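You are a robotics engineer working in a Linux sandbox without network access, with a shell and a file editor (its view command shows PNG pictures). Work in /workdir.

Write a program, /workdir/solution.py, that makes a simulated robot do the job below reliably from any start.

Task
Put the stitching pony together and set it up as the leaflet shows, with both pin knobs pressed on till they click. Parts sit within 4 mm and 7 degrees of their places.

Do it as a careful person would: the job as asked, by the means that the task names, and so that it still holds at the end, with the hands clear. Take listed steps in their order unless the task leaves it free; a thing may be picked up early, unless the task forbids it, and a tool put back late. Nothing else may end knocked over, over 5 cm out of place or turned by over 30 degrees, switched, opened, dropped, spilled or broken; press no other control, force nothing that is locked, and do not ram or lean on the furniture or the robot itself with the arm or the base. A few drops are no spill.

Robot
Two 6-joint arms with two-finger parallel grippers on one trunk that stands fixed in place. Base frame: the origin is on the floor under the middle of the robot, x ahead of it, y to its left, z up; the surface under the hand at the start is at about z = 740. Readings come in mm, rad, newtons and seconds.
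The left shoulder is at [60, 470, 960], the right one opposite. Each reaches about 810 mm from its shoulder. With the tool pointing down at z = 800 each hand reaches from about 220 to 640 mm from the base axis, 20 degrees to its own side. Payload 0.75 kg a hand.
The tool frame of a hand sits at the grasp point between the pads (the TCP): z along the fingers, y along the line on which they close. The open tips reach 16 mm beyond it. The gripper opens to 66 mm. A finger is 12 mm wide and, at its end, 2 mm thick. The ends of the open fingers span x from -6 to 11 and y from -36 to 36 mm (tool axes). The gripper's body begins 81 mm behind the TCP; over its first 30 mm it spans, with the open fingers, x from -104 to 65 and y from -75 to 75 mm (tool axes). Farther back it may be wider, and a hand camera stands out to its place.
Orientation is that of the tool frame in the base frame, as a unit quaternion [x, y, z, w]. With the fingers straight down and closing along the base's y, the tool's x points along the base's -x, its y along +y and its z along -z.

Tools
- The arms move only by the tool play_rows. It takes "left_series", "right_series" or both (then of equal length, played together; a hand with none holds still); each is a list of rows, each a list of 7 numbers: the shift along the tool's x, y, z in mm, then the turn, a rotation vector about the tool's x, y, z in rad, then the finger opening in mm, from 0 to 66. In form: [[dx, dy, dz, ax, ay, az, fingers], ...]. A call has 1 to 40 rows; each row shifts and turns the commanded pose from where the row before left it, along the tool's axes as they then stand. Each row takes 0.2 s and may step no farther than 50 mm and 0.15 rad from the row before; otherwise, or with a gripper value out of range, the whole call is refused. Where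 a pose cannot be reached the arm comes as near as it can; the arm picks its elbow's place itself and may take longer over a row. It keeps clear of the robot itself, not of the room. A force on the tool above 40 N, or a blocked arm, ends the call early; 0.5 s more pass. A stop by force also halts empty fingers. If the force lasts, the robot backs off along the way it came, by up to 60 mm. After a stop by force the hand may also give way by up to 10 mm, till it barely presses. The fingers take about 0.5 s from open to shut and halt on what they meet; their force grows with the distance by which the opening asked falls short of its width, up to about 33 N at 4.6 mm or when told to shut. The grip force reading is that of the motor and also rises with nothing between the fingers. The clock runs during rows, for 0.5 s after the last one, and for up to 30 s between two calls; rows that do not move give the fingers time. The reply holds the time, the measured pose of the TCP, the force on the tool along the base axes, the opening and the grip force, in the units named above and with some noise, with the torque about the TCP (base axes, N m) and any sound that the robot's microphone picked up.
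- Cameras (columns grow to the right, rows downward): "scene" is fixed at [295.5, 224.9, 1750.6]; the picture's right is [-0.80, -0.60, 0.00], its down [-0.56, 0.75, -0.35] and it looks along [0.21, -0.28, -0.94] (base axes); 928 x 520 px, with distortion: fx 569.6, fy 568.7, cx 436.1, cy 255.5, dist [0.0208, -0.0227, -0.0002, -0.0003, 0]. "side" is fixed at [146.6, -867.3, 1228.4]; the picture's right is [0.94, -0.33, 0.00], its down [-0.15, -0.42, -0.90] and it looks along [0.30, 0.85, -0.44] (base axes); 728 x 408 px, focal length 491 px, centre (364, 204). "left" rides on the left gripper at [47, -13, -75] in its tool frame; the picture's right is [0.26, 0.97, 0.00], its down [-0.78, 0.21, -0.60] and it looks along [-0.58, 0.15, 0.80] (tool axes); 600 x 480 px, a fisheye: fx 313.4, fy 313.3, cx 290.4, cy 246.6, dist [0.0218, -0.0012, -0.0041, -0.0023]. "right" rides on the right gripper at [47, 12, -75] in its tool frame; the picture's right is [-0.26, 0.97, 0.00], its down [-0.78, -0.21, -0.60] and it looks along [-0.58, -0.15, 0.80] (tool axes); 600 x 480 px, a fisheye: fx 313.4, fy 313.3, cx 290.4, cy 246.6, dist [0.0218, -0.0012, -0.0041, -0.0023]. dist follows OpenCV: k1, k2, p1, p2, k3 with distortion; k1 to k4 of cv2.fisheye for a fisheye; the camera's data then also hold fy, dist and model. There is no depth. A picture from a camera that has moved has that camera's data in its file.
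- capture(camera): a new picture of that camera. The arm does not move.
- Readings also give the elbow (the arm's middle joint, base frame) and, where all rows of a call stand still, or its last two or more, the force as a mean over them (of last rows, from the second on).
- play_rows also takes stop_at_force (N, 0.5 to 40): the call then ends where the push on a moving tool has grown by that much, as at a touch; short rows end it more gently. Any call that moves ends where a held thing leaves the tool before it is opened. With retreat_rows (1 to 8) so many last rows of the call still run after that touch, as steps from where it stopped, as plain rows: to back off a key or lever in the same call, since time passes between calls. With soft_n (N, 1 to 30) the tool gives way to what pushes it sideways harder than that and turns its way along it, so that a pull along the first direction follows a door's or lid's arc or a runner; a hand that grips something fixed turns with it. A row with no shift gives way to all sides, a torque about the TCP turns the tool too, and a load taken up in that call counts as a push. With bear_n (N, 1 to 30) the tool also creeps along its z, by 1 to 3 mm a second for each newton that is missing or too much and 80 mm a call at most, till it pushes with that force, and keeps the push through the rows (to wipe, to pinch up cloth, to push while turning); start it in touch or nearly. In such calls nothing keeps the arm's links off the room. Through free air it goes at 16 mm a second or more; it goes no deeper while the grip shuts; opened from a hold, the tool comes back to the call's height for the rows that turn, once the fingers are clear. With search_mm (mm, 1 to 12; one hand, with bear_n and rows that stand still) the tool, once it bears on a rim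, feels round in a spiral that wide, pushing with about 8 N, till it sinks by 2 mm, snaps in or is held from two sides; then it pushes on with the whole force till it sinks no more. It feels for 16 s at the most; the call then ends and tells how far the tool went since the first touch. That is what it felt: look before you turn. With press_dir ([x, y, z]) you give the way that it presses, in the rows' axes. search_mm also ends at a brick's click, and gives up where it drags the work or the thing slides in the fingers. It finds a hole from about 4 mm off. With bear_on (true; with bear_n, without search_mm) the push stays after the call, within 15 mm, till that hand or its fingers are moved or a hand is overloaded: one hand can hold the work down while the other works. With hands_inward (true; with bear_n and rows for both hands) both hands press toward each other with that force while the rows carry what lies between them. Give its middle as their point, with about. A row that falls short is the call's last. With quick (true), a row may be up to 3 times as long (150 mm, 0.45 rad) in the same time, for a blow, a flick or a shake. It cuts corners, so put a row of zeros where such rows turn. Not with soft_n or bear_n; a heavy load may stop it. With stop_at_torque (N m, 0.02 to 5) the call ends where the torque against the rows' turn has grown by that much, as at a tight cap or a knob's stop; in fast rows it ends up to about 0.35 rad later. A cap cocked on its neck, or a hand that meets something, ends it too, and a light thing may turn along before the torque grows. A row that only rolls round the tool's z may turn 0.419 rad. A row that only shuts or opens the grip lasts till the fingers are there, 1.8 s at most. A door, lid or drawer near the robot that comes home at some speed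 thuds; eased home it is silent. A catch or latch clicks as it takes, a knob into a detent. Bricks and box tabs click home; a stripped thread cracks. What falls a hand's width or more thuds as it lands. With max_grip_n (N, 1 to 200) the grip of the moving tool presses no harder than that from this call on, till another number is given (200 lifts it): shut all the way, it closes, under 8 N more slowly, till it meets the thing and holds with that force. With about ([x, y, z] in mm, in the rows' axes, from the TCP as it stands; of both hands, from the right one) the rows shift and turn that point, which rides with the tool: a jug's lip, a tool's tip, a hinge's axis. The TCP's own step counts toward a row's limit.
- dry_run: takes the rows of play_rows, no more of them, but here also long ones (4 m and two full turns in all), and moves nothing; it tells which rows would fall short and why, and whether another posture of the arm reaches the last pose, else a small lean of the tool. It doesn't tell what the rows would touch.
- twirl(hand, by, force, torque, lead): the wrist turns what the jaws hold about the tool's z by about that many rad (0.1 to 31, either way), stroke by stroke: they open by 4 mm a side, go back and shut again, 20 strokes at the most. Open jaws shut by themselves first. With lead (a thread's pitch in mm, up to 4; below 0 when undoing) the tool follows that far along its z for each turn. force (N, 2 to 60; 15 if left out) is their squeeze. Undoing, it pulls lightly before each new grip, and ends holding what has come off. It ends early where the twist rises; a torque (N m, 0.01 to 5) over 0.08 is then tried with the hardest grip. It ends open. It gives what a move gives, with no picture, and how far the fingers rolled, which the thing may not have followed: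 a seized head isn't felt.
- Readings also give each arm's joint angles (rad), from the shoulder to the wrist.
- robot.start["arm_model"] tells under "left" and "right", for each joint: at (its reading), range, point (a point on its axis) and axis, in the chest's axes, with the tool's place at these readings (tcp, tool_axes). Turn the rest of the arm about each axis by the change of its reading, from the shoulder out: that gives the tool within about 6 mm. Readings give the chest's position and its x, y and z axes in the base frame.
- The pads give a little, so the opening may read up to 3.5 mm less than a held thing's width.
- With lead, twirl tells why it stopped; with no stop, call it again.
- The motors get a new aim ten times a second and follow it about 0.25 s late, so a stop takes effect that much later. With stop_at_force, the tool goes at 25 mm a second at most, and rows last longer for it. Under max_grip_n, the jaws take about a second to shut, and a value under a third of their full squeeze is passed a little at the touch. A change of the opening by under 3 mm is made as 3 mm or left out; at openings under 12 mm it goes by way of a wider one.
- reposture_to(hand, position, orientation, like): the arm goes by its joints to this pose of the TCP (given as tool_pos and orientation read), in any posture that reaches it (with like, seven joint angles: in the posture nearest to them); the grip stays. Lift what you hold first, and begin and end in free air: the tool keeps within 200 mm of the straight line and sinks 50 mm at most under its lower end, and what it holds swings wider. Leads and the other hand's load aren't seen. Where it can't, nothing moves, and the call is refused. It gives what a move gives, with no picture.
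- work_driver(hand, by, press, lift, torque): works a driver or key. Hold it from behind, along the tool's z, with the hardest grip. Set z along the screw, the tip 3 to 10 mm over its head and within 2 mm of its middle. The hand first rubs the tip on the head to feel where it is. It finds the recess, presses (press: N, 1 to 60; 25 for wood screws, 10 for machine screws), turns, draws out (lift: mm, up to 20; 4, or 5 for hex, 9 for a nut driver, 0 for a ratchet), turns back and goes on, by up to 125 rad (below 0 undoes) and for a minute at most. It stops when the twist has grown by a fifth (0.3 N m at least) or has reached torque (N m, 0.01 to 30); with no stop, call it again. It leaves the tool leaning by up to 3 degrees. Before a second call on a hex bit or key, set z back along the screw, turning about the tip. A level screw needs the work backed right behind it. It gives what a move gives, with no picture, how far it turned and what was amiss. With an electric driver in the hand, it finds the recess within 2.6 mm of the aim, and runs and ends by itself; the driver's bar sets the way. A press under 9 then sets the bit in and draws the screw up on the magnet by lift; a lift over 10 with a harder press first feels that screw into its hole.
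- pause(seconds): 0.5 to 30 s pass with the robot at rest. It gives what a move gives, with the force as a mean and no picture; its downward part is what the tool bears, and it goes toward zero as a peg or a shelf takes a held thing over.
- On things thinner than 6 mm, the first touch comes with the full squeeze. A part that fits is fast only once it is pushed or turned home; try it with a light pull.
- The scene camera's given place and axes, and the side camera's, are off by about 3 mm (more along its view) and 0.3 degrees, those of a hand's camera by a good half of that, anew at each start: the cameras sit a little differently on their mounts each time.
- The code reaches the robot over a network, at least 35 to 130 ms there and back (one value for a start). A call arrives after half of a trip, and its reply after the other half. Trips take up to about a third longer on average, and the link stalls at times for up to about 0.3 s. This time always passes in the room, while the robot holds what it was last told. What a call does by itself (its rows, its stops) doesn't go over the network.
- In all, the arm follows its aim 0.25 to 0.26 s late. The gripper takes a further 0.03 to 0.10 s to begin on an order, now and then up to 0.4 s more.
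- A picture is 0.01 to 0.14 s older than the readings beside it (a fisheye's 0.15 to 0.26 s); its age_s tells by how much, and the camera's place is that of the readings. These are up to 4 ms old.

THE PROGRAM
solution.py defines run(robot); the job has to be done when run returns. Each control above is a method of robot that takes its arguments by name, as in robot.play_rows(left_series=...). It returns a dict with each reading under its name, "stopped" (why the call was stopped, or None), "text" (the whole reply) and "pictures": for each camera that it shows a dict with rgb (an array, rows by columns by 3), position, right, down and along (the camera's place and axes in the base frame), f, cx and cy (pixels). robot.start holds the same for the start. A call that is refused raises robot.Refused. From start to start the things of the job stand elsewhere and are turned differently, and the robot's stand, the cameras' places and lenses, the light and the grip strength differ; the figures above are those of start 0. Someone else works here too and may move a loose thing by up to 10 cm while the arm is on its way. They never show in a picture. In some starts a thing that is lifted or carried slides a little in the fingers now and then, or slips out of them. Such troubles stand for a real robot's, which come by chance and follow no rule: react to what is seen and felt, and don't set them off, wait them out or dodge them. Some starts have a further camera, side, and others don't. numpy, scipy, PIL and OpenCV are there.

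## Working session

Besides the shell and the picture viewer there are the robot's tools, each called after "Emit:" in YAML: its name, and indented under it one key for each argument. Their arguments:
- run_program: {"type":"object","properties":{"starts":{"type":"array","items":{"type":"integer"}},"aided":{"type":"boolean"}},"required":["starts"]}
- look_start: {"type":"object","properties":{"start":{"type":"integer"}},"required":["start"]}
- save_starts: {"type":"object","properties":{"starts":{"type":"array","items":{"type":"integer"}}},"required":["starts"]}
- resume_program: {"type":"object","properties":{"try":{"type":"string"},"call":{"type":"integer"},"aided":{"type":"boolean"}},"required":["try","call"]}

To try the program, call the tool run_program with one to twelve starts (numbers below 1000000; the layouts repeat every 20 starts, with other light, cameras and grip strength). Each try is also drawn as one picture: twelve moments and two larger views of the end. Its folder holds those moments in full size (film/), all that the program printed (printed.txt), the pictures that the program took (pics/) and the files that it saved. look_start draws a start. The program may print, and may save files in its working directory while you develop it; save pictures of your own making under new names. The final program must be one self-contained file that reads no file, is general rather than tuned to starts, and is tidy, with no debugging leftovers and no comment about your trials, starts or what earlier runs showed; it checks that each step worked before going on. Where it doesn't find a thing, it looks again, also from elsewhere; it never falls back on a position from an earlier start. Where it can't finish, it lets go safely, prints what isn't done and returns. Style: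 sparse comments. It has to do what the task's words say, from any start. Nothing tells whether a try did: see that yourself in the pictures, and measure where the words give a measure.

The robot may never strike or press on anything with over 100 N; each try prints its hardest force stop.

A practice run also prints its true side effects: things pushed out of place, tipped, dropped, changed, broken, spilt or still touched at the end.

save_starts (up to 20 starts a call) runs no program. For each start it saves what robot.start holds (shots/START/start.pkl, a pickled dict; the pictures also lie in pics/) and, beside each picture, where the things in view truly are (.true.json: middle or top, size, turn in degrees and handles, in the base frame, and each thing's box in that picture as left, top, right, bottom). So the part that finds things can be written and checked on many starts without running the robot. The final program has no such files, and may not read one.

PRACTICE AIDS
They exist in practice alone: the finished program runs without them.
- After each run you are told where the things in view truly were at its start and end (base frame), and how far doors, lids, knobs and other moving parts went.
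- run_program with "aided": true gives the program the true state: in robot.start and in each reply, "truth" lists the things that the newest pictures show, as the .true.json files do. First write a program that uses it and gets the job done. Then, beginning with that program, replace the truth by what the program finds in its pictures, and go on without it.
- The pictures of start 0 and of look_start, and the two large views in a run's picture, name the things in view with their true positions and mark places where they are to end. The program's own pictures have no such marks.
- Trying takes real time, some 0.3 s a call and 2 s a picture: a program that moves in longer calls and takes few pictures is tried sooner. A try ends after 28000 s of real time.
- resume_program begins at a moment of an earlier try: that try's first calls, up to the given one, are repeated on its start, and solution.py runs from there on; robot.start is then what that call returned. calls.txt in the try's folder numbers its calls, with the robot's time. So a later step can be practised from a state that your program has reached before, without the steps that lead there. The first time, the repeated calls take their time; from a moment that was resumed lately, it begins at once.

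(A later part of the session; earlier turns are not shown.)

View /workdir/v/a.png

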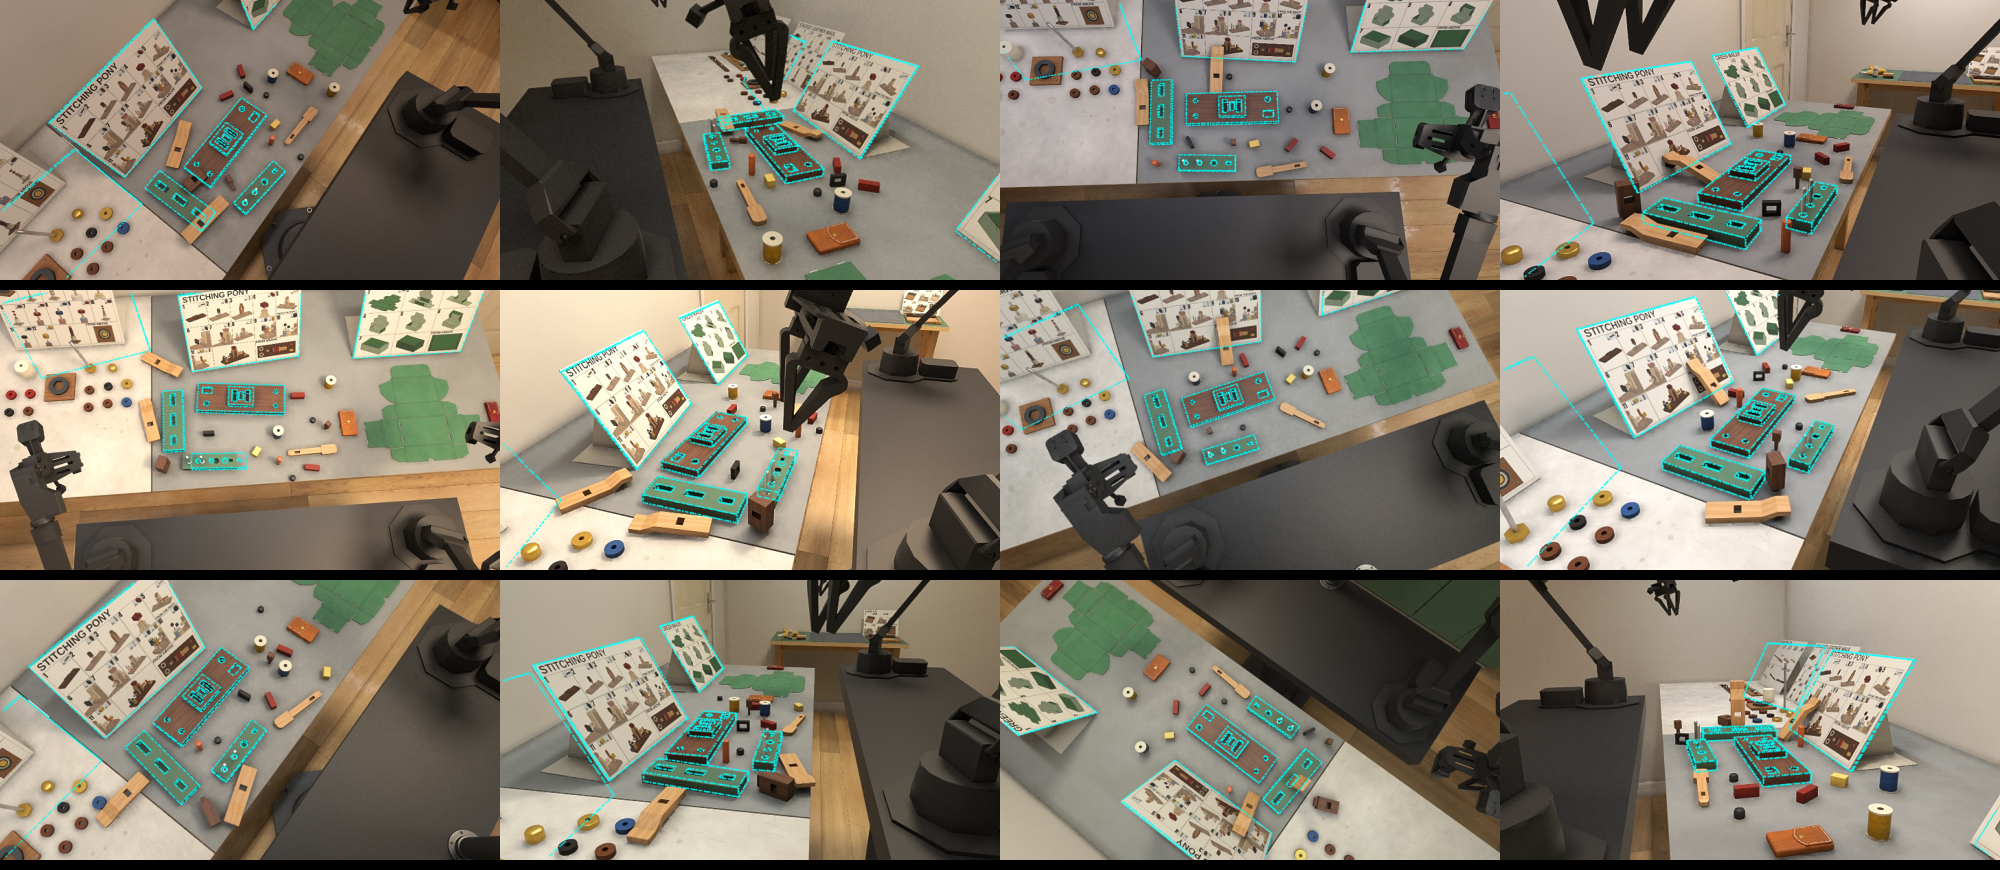

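```bash
cd /workdir; ls -la src dev; wc -l src/*.py
```

```text
dev:
total 7984
drwxr-xr-x 3 agent agent    4096 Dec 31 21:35 .
drwxr-xr-x 9 agent agent    4096 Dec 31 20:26 ..
-rw-r--r-- 1 agent agent     178 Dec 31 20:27 P.py
drwxr-xr-x 2 agent agent    4096 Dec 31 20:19 __pycache__
-rw-r--r-- 1 agent agent    2490 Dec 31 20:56 armfit.py
-rw-r--r-- 1 agent agent    5190 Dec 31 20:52 ba.py
-rw-r--r-- 1 agent agent     211 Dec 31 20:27 build.py
-rw-r--r-- 1 agent agent    1867 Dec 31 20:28 col.py
-rw-r--r-- 1 agent agent    2003 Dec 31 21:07 col2.py
-rw-r--r-- 1 agent agent     882 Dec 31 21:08 col3.py
-rw-r--r-- 1 agent agent 5629926 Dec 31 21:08 colours.pkl
-rw-r--r-- 1 agent agent    4862 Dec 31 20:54 fit1.py
-rw-r--r-- 1 agent agent    2944 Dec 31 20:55 fit2.py
-rw-r--r-- 1 agent agent    3832 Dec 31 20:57 fit3.py
-rw-r--r-- 1 agent agent    1878 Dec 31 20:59 fit4.py
-rw-r--r-- 1 agent agent     670 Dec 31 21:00 fit5.py
-rw-r--r-- 1 agent agent    1502 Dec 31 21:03 fit6.py
-rw-r--r-- 1 agent agent    2335 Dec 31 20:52 fitfinger.py
-rw-r--r-- 1 agent agent    1307 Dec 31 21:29 fric.py
-rw-r--r-- 1 agent agent    9738 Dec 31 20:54 init.pkl
-rw-r--r-- 1 agent agent    5055 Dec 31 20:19 kin.py
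-rw-r--r-- 1 agent agent    5335 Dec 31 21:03 par.py
-rw-r--r-- 1 agent agent  358625 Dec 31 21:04 rows.pkl
-rw-r--r-- 1 agent agent  401914 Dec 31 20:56 st2.pkl
-rw-r--r-- 1 agent agent  409796 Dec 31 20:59 st3.pkl
-rw-r--r-- 1 agent agent  413379 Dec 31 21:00 st4.pkl
-rw-r--r-- 1 agent agent  412967 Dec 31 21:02 st5.pkl
-rw-r--r-- 1 agent agent  413160 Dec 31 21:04 st6.pkl
-rw-r--r-- 1 agent agent    1858 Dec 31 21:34 sv.py
-rw-r--r-- 1 agent agent     813 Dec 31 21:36 t1.py
-rw-r--r-- 1 agent agent    2320 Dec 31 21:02 zoom.py

src:
total 92
drwxr-xr-x 2 agent agent  4096 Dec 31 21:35 .
drwxr-xr-x 9 agent agent  4096 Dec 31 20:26 ..
-rw-r--r-- 1 agent agent 12813 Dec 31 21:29 a_geom.py
-rw-r--r-- 1 agent agent  7043 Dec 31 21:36 b_parts.py
-rw-r--r-- 1 agent agent  3659 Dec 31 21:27 c_robot.py
-rw-r--r-- 1 agent agent  7700 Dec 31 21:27 d_view.py
-rw-r--r-- 1 agent agent  8333 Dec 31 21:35 e_fit.py
-rw-r--r-- 1 agent agent  9705 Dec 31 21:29 f_world.py
-rw-r--r-- 1 agent agent  8366 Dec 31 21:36 g_find.py
-rw-r--r-- 1 agent agent  4895 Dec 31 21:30 h_arm.py
-rw-r--r-- 1 agent agent  1777 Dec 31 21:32 z_main.py
  318 src/a_geom.py
  117 src/b_parts.py
   81 src/c_robot.py
  141 src/d_view.py
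  158 src/e_fit.py
  225 src/f_world.py
  154 src/g_find.py
  101 src/h_arm.py
   36 src/z_main.py
 1331 total
```

```bash
cd /workdir; cat src/a_geom.py src/b_parts.py
```

```text
"""Assembles the stitching pony: model-based tracking of all parts, regrasp planning, compliant insertion."""
import itertools

import cv2
import numpy as np
from scipy.spatial import ConvexHull
from scipy.spatial.transform import Rotation

DEG = np.pi / 180
HANDS = ('left', 'right')
TABLE = 740.0
EX, EY, EZ = np.eye(3)


# ---------------------------------------------------------------- poses

def norm(v, axis=-1):
    return np.linalg.norm(v, axis=axis)


def unit(v):
    v = np.asarray(v, float)
    return v / (np.linalg.norm(v, axis=-1, keepdims=True) + 1e-12)


def skew(v):
    return np.array([[0, -v[2], v[1]], [v[2], 0, -v[0]], [-v[1], v[0], 0]], float)


def rot(v):
    return cv2.Rodrigues(np.asarray(v, float))[0]


def rotvec(R):
    return Rotation.from_matrix(R[:3, :3]).as_rotvec()


def angle(R):
    return np.arccos(np.clip((np.trace(R[:3, :3]) - 1) / 2, -1, 1))


def rx(a):
    return rot(EX * a)


def ry(a):
    c, s = np.cos(a), np.sin(a)
    return np.array([[c, 0, s], [0, 1, 0], [-s, 0, c]])


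def rz(a):
    c, s = np.cos(a), np.sin(a)
    return np.array([[c, -s, 0], [s, c, 0], [0, 0, 1]])


def turn_onto(a, b):
    """The smallest rotation that takes direction a to direction b."""
    a, b = unit(a), unit(b)
    c = np.cross(a, b)
    if norm(c) < 1e-9:
        return np.eye(3) if a @ b > 0 else rot(unit(np.cross(a, [.3, .5, .8])) * np.pi)
    return rot(unit(c) * np.arctan2(norm(c), a @ b))


def pose(p=(0, 0, 0), R=None):
    T = np.eye(4)
    T[:3, 3] = p
    if R is not None:
        T[:3, :3] = R
    return T


def inv(T):
    return pose(-T[:3, :3].T @ T[:3, 3], T[:3, :3].T)


def apply(T, P):
    return np.asarray(P, float) @ T[:3, :3].T + T[:3, 3]


def shifted(T, d):
    return pose(T[:3, 3] + d, T[:3, :3])


def nudge(T, d):
    """T moved by the shift d[:3] and the turn d[3:], both in its own axes."""
    return T @ pose(d[:3], rot(d[3:]))


def between(A, B):
    D = inv(A) @ B
    return np.r_[D[:3, 3], rotvec(D)]


def blend(A, B, t):
    return nudge(A, between(A, B) * t)


def adjoint(T):
    """Takes a small motion of frame T, in its own axes, to the same motion of the parent frame."""
    A = np.zeros((6, 6))
    A[:3, :3] = A[3:, 3:] = T[:3, :3]
    A[:3, 3:] = skew(T[:3, 3]) @ T[:3, :3]
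    return A


# ---------------------------------------------------------------- solids

class Piece:
    """A convex solid; without a material it is cut out of the others."""

    def __init__(self, verts, mat=None):
        self.verts, self.mat = np.array(verts, float), mat
        planes = []
        self.hull = ConvexHull(self.verts)
        for e in self.hull.equations:
            if not any(np.abs(e - q).max() < 1e-5 for q in planes):
                planes.append(e)
        self.planes = np.array(planes)
        on = np.abs(self.verts @ self.planes[:, :3].T + self.planes[:, 3]) < 1e-4
        shared = on.astype(int) @ on.T
        self.edges = [(i, j, *np.flatnonzero(on[i] & on[j])[:2]) for i, j in zip(*np.nonzero(np.triu(shared, 1) >= 2))]


def span(r):
    return (-r / 2, r / 2) if np.isscalar(r) else r


def box(x, y, z, mat=None):
    return Piece(list(itertools.product(span(x), span(y), span(z))), mat)


def stack(levels, mat=None, axis=2):
    """The hull of rectangles (height, extent, extent) set along an axis."""
    verts = [(a, b, h) for h, u, v in levels for a in span(u) for b in span(v)]
    return Piece(np.roll(verts, axis - 2, axis=1), mat)


def lathe(profile, mat=None, at=(0, 0), sides=28):
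    t = np.arange(sides) * 2 * np.pi / sides
    k = 2 / (1 + np.cos(np.pi / sides))
    return Piece([(at[0] + k * r * np.cos(a), at[1] + k * r * np.sin(a), z) for z, r in profile for a in t], mat)


def cylinder(r, z0, z1, mat=None, at=(0, 0)):
    return lathe([(z0, r), (z1, r)], mat, at)


class Shape:
    """Convex pieces less cut-outs, with points sampled along the edges that result."""

    def __init__(self, *pieces, step=1.5):
        self.pieces = pieces
        self.planes = np.vstack([p.planes for p in pieces])
        self.first = np.cumsum([0] + [len(p.planes) for p in pieces[:-1]])
        self.solid = np.array([p.mat is not None for p in pieces])
        self.mats = np.array([-1 if p.mat is None else p.mat for p in pieces])
        self.verts = np.vstack([p.verts for p in pieces if p.mat is not None])
        self.lo, self.hi = self.verts.min(0), self.verts.max(0)
        self.middle = (self.lo + self.hi) / 2
        self.radius = norm(self.verts - self.middle).max()
        self.hull = self.verts[ConvexHull(self.verts).vertices]
        self._sample_edges(step)
        self._sample_faces()

    def _sample_faces(self, count=1500):
        corners = np.vstack([p.verts[p.hull.simplices] for p in self.pieces])
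        normals = np.vstack([p.hull.equations[:, :3] * (-1 if p.mat is None else 1) for p in self.pieces])
        area = np.cumsum(norm(np.cross(corners[:, 1] - corners[:, 0], corners[:, 2] - corners[:, 0]))) / 2
        u = np.arange(count)[:, None] * [.8191725, .6710436, .5497005] % 1 + 1e-6
        k, r = np.searchsorted(area, u[:, 0] * area[-1] * .99999), np.sqrt(u[:, 1])
        P = (corners[k] * np.c_[1 - r, r * (1 - u[:, 2]), r * u[:, 2]][:, :, None]).sum(1)
        keep = (self.distance(P + .1 * normals[k]) > 0) & (self.distance(P - .1 * normals[k]) < 0)
        self.face, self.face_normal, self.area = P[keep], normals[k][keep], area[-1] * keep.mean()
        depth = self._depths(self.face - .1 * self.face_normal)
        self.face_mat = self.mats[np.where(self.solid, depth, np.inf).argmin(1)]
        self.centre = self.face.mean(0)

    def _sample_edges(self, step):
        rows = []
        for k, p in enumerate(self.pieces):
            sign = 1 if self.solid[k] else -1
            for e, (i, j, f, g) in enumerate(p.edges):
                a, b = p.verts[i], p.verts[j]
                n = max(1, int(norm(b - a) / step))
                for m in range(n):
                    t = (m + .5) / n
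                    rows.append([*(a + t * (b - a)), *unit(b - a), *(sign * p.planes[f, :3]), *(sign * p.planes[g, :3]),
                                 norm(b - a) / n, k, e, t])
        rows = np.array(rows)
        P, tangent, n1, n2 = np.split(rows[:, :12], 4, axis=1)
        around = (np.arange(24) + .37) * np.pi / 12
        ring = n1[:, None] * np.cos(around)[:, None] + np.cross(tangent, n1)[:, None] * np.sin(around)[:, None]
        inside = self.distance((P[:, None] + .05 * ring).reshape(-1, 3)).reshape(len(P), 24) < 0
        count = inside.sum(1)
        smooth = (n1 * n2).sum(1) > np.cos(20 * DEG)
        keep = (count > 0) & (count < 24) & (smooth | (count != 12))
        keep[keep] = np.isin(np.arange(keep.sum()), np.unique(P[keep].round(2), axis=0, return_index=True)[1])
        self.points, self.tangent, self.n1, self.n2 = P[keep], tangent[keep], n1[keep], n2[keep]
        self.origin, self.gap = rows[keep, 13:], rows[keep, 12]
        self.smooth = (smooth & (np.abs(count - 12) <= 2))[keep]
        self.outward = -unit((ring * inside[:, :, None]).sum(1))[keep]
        self.crease = np.abs(count[keep] - 12) * 15
        self.sharpness = np.cos(count[keep] * np.pi / 24)
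        self.hollow = count[keep] > 13
        self.rank = (np.arange(keep.sum()) * .6180339887) % 1
        skin = self.points[~self.hollow]
        self.skin = np.vstack([self.hull, skin[np.unique((skin / 3.5).round(), axis=0, return_index=True)[1]]])

    def _depths(self, P):
        return np.maximum.reduceat(P @ self.planes[:, :3].T + self.planes[:, 3], self.first, axis=1)

    def distance(self, P):
        """Signed distance of points from the solid; a lower bound near its edges."""
        d = self._depths(P)
        out = d[:, self.solid].min(1)
        return out if self.solid.all() else np.maximum(out, -d[:, ~self.solid].min(1) + 1e-3)

    def rests(self):
        """The poses, on a floor at height 0, in which it stays."""
        hull, found = ConvexHull(self.hull), []
        for e in hull.equations:
            if not any(T[2, :3] @ e[:3] < -.999 for T in found):
                T = pose((0, 0, -e[3]), turn_onto(e[:3], -EZ))
                foot, centre = apply(T, self.hull), apply(T, self.centre)
                foot = cv2.convexHull(np.float32(foot[foot[:, 2] < .02, :2]))
                if cv2.pointPolygonTest(foot, (float(centre[0]), float(centre[1])), True) > .03 * centre[2]:
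                    found.append(shifted(T, -centre * [1, 1, 0]))
        return found

    def cast(self, origin, dirs):
        """Range and material of the first hit along each ray; inf and -1 for a miss."""
        slope = (dirs @ self.planes[:, :3].T).astype(np.float32)
        slope[np.abs(slope) < 1e-7] = 1e-7
        t = -(self.planes[:, :3] @ origin + self.planes[:, 3]).astype(np.float32) / slope
        enter = np.maximum(np.maximum.reduceat(np.where(slope < 0, t, -1e6), self.first, axis=1), 0)
        leave = np.minimum.reduceat(np.where(slope > 0, t, 1e6), self.first, axis=1)
        hit = enter < leave
        if self.solid.all():
            depth = np.where(hit, enter, np.inf)
            k = depth.argmin(1)
            depth = depth.min(1)
            return depth, np.where(np.isfinite(depth), self.mats[k], -1)
        depth = np.where(hit, np.where(self.solid, enter, leave), np.inf)
        probe = depth[:, :, None] + .03
        within = (enter[:, None] < probe) & (probe < leave[:, None])
        depth[~within[:, :, self.solid].any(2) | within[:, :, ~self.solid].any(2)] = np.inf
        k, rays = depth.argmin(1), np.arange(len(dirs))
        mat = self.mats[(within[rays, k] & self.solid).argmax(1)]
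        depth = depth[rays, k]
        return depth, np.where(np.isfinite(depth), mat, -1)


def cast(bodies, origin, dirs):
    """Range, body number and material that rays meet first among (shape, pose) pairs."""
    depth, who, mat = np.full(len(dirs), np.inf), np.full(len(dirs), -1), np.full(len(dirs), -1)
    for k, (shape, T) in enumerate(bodies):
        to = apply(T, shape.middle) - origin
        reach = to @ to - shape.radius ** 2
        rays = np.flatnonzero(dirs @ to > np.sqrt(reach)) if reach > 0 else np.arange(len(dirs))
        if len(rays):
            d, m = shape.cast(apply(inv(T), origin), dirs[rays] @ T[:3, :3])
            nearer = d < depth[rays]
            rays = rays[nearer]
            depth[rays], who[rays], mat[rays] = d[nearer], k, m[nearer]
    return depth, who, mat


# ---------------------------------------------------------------- lenses

class Lens:
    def __init__(self, picture):
        self.f = np.array([picture['f'], picture.get('fy', picture['f'])], float)
        self.c = np.array([picture['cx'], picture['cy']], float)
        self.k = np.r_[np.array(picture.get('dist', ()), float), np.zeros(5)][:5]
        self.fisheye = picture.get('model') == 'fisheye'
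        self.size = np.array(picture['rgb'].shape[1::-1])
        u, v = np.arange(self.size[0]), np.arange(self.size[1])[:, None]
        self.field = (u > 1) & (u < self.size[0] - 2) & (v > 1) & (v < self.size[1] - 2)
        if self.fisheye:
            self.field &= np.hypot(u - self.c[0], v - self.c[1]) < self.f[0]

    def project(self, P):
        k, x, y, z = self.k.tolist(), P[..., 0], P[..., 1], P[..., 2]
        if self.fisheye:
            r = np.sqrt(x * x + y * y) + 1e-6
            a = np.minimum(np.arctan2(r, z), 1.45)
            s = a * a
            g = a * (1 + s * (k[0] + s * (k[1] + s * (k[2] + s * k[3])))) / r
            x, y = x * g, y * g
        else:
            x, y = x / np.maximum(z, 1.), y / np.maximum(z, 1.)
            s = np.minimum(x * x + y * y, 1.5)
            g = 1 + s * (k[0] + s * (k[1] + s * k[4])) + 2 * (k[2] * y + k[3] * x)
            x, y = x * g + k[3] * s, y * g + k[2] * s
        return np.stack([x * float(self.f[0]) + float(self.c[0]), y * float(self.f[1]) + float(self.c[1])], -1)

    def rays(self, pixels):
        k, m = self.k, (np.asarray(pixels, float).reshape(-1, 2) - self.c) / self.f
        if self.fisheye:
            r = a = np.minimum(norm(m), 1.35) + 1e-9
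            for _ in range(4):
                s = a * a
                a = r / (1 + s * (k[0] + s * (k[1] + s * (k[2] + s * k[3]))))
            return np.c_[unit(m) * np.sin(a)[:, None], np.cos(a)]
        P = np.c_[m, np.ones(len(m))]
        for _ in range(4):
            P[:, :2] += m - (self.project(P) - self.c) / self.f
        return unit(P)

    def sees(self, pixels, margin=3):
        ok = ((pixels >= margin) & (pixels < self.size - 1 - margin)).all(-1)
        return ok & (norm((pixels - self.c) / self.f) < 1.0) if self.fisheye else ok


def camera_pose(picture):
    u, _, vt = np.linalg.svd(np.array([picture['right'], picture['down'], picture['along']], float).T)
    return pose(picture['position'], u @ vt)
# ---------------------------------------------------------------- the kit

WALNUT, BEECH, RED, BLACK, STEEL, CREAM, BLUE, GOLD, ORANGE, YELLOW, GREEN, BENCH = range(12)

# Per material: mean, spread and drift with brightness of (log red/green, log blue/green, log green) against the bench.
COLOURS = {
    WALNUT: [((.27, -.15, -.93), (.05, .05, .40), (-.12, .15)),
             ((.28, -.16, -.56), (.04, .04, .16), (-.16, .15))],
    BEECH: [((.28, -.37, -.62), (.04, .06, .25), (-.01, -.01)),
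            ((.22, -.30, -.01), (.03, .04, .16), (-.08, .04))],
    RED: [((.78, -.12, -1.45), (.12, .05, .25), (-.20, .09)),
          ((.77, -.09, -.80), (.09, .04, .15), (-.50, .15))],
    BLACK: [((.04, -.02, -1.19), (.04, .04, .45), (-.05, .05))],
    CREAM: [((.01, -.06, .24), (.04, .06, .18), (-.09, -.00))],
    BLUE: [((-.24, .36, -1.19), (.06, .05, .15), (-.10, -.04))],
    GOLD: [((.28, -.98, -.67), (.03, .16, .17), (.09, -.56))],
    ORANGE: [((.62, -.49, -.95), (.04, .07, .19), (.15, -.29)),
             ((.52, -.34, -.66), (.07, .10, .36), (-.02, -.04))],
    YELLOW: [((.20, -.64, -.47), (.03, .07, .21), (.00, -.19)),
             ((.09, -.50, .19), (.05, .07, .17), (-.17, .19))],
    GREEN: [((-.19, -.20, -.93), (.04, .05, .27), (-.02, -.00)),
            ((-.22, -.16, -.23), (.03, .03, .14), (.01, -.03))],
    BENCH: [((.02, -.02, -.34), (.02, .03, .27), (-.01, .00)),
            ((.00, .00, -.06), (.02, .03, .20), (.03, -.04))],
}


def about(middle, width):
    return middle - width / 2, middle + width / 2


def grid(x, y, z):
    return np.array(list(itertools.product(np.atleast_1d(x), np.atleast_1d(y), np.atleast_1d(z))), float)


class Kind:
    """A sort of thing: its shape, the half turns that leave it the same, and pinches as (axis, width, middles)."""

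    def __init__(self, name, shape, halves=(), pinches=(), turned=False, leans=False):
        self.name, self.shape, self.pinches, self.turned, self.leans = name, shape, pinches, turned, leans
        self.fixture = not pinches
        turns = [np.eye(3)] + [rot(axis * np.pi) for axis in halves]
        self.alike = np.array([self.about_middle(R) for R in turns])
        if turned:
            self.alike = np.array([S @ pose(R=rz(a)) for S in self.alike for a in np.arange(24) * np.pi / 12])
        self.mats = np.unique(shape.face_mat)
        self.rests = []
        for T in [pose(-shape.centre * [1, 1, 0])] + shape.rests():
            if all((S[:3, :3] @ T[2, :3]) @ U[2, :3] < .985 for U in self.rests for S in self.alike):
                self.rests.append(T)

    def about_middle(self, R):
        return pose(self.shape.middle - R @ self.shape.middle, R)

    def apart(self, A, B):
        """Distance and angle between two poses, allowing for the symmetries."""
        D = inv(A) @ B @ self.alike
        cosine = D[:, 2, 2] if self.turned else (np.trace(D[:, :3, :3], axis1=1, axis2=2) - 1) / 2
        return norm(apply(A, self.shape.middle) - apply(B, self.shape.middle)), np.arccos(np.clip(cosine.max(), -1, 1))


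def jaw_section(*corners):
    return Piece([(x, y, z) for x, z in corners for y in span(43.8)], BEECH)


def bar_handle():
    outline = [(31.5, 16.8)] + [(75.5 + 12 * np.sin(a), 4.8 + 12 * np.cos(a)) for a in np.linspace(0, np.pi / 2, 6)]
    return Piece([(x, side * y, z) for x, y in outline for side in (1, -1) for z in (.1, 13.9)], BEECH)


def reel(name, thread):
    shape = Shape(cylinder(19, 0, 3, CREAM), cylinder(17.8, 3, 46, thread), cylinder(19, 46, 49, CREAM),
                  cylinder(5.5, 0, 49))
    return Kind(name, shape, [EX], [(EY, 35.6, grid(0, 0, (24.5, 33)))], turned=True)


BASE = Kind('base', Shape(
    box(320, 110, (1.5, 23.8), WALNUT), box(91.4, 71.7, (23.8, 41.6), WALNUT), box(15.5, 31.5, (28.5, 41.6)),
    *[box(about(x, 17.5), 45.5, (13.5, 41.6)) for x in (-24, 24)],
    *[cylinder(7.6, 7.5, 23.8, at=(-128, y)) for y in (-28, 28)],
    cylinder(9.7, 7.5, 23.8, at=(126, 27)), box(about(126, 35.7), about(-26, 23.7), (16.6, 23.8))))
SPACER = Kind('spacer', Shape(
    box(31, 43.8, (12, 81.8), WALNUT), box(13.6, 29.7, (.2, 12), WALNUT), box(31, 22, about(48, 16.1))),
    [EZ], [(EY, 43.8, grid((-7, 0, 7), 0, (30, 48, 68))), (EX, 31, grid(0, (-10, 0, 10), (26, 69)))], leans=True)
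JAW = Kind('jaw', Shape(
    jaw_section((-8, .6), (8, .6), (8, 112), (-8, 112)), jaw_section((8, 112), (-8, 112), (9, 142), (19.7, 142)),
    jaw_section((9, 142), (19.7, 142), (9, 167.3), (19.7, 167.3)), box(16, 21.9, about(64, 16))),
    [], [(EY, 43.8, np.vstack([grid(0, 0, (20, 45, 65, 85, 105)), [(7, 0, 127), (14.3, 0, 150)]])),
         (EX, 16, grid(0, (-12, 0, 12), (20, 42, 86, 102))), (EX, 10.7, grid(14.3, (-12, 0, 12), 155))], leans=True)
COVER = Kind('cover', Shape(box(18, 50.5, (0, 22.6), RED), box(12.6, 45.6, (0, 19.3))),
             [EZ], [(EY, 50.5, grid(0, 0, (12, 17))), (EX, 18, grid(0, (-14, 0, 14), (12, 18)))])
BAR = Kind('draw bar', Shape(
    bar_handle(), stack([(-87.5, 13.7, about(7, 8.4)), (-80.9, 19.8, (0, 14)), (31.5, 19.8, (0, 14))], BEECH, axis=0),
    box((-63.8, -44.3), 9, (0, 14))),
    [EX], [(EY, 33.6, grid((42, 56, 70), 0, 7)), (EY, 19.8, grid((-25, 0, 20), 0, 7)),
           (EZ, 13.8, grid((45, 72), (-8, 0, 8), 7))])
WASHER = Kind('washer', Shape(box(11.8, 39.6, (0, 33.6), BLACK), box(11.8, 22.4, about(16.8, 16.3))),
              [EX, EY, EZ], [(EY, 39.6, grid((-2, 0), 0, (16.8, 24))), (EX, 11.8, grid(0, (-10, 0, 10), 29)),
                             (EZ, 33.6, grid(0, (0, 10), 16.8))])
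WEDGE = Kind('wedge', Shape(box(16.8, 19.6, (30.2, 55.6), WALNUT), stack([(0, 9, 8), (30.2, 17.2, 8)], WALNUT)),
             [EZ], [(EY, 19.6, grid(0, 0, (41, 47))), (EX, 16.8, grid(0, 0, (41, 47)))])
PIN = Kind('reel pin', Shape(cylinder(7, 0, 16, STEEL), lathe([(16, 4.95), (75.8, 4.95), (77.3, 3.45)], STEEL)),
           [], [(EY, 9.9, grid(0, 0, (36, 50, 64)))], turned=True)
BLUE_REEL, GOLD_REEL = reel('blue reel', BLUE), reel('gold reel', GOLD)
KNOB = Kind('knob', Shape(lathe([(0, 10.45), (12.7, 10.45), (16.4, 8.3), (18, 2)], BLACK), cylinder(5.2, 0, 11)),
            [], [(EY, 20.9, grid(0, 0, (8, 11)))], turned=True)
NEEDLE_CASE = Kind('needle case', Shape(lathe([(0, 8.9), (59.8, 8.9), (62, 7.5)], ORANGE)),
                   [], [(EY, 17.8, grid(0, 0, (34, 48)))], turned=True)
WAX = Kind('beeswax', Shape(box(33.5, 21.5, (0, 23.4), YELLOW)),
           [EX, EY, EZ], [(EY, 21.5, grid(0, 0, (12, 17))), (EX, 33.5, grid(0, 0, (12, 17))),
                          (EZ, 23.4, grid(0, (0, 5), 11.7))])
RACK = Kind('rack', Shape(box(230, 71.7, (0, 24), GREEN),
                          *[box(about(x, w), 18.3, (7, 24)) for x, w in ((78, 46.3), (0, 46.3), (-78, 32.3))]))
TRAY = Kind('pin tray', Shape(box(190, 52, (0, 24), GREEN), box(about(72, 15.3), 9.7, (7, 24)),
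                              *[cylinder(r, 7, 24, at=(x, 0)) for x, r in ((-72, 8), (-26, 8), (22, 10))]))
TRAY_PINS = (pose((-72, 0, 7)), pose((-26, 0, 7)))
LEAFLET = Kind('leaflet', Shape(stack([(3, (0, 4), 420), (263, (147, 151), 420)], CREAM), step=4))
```

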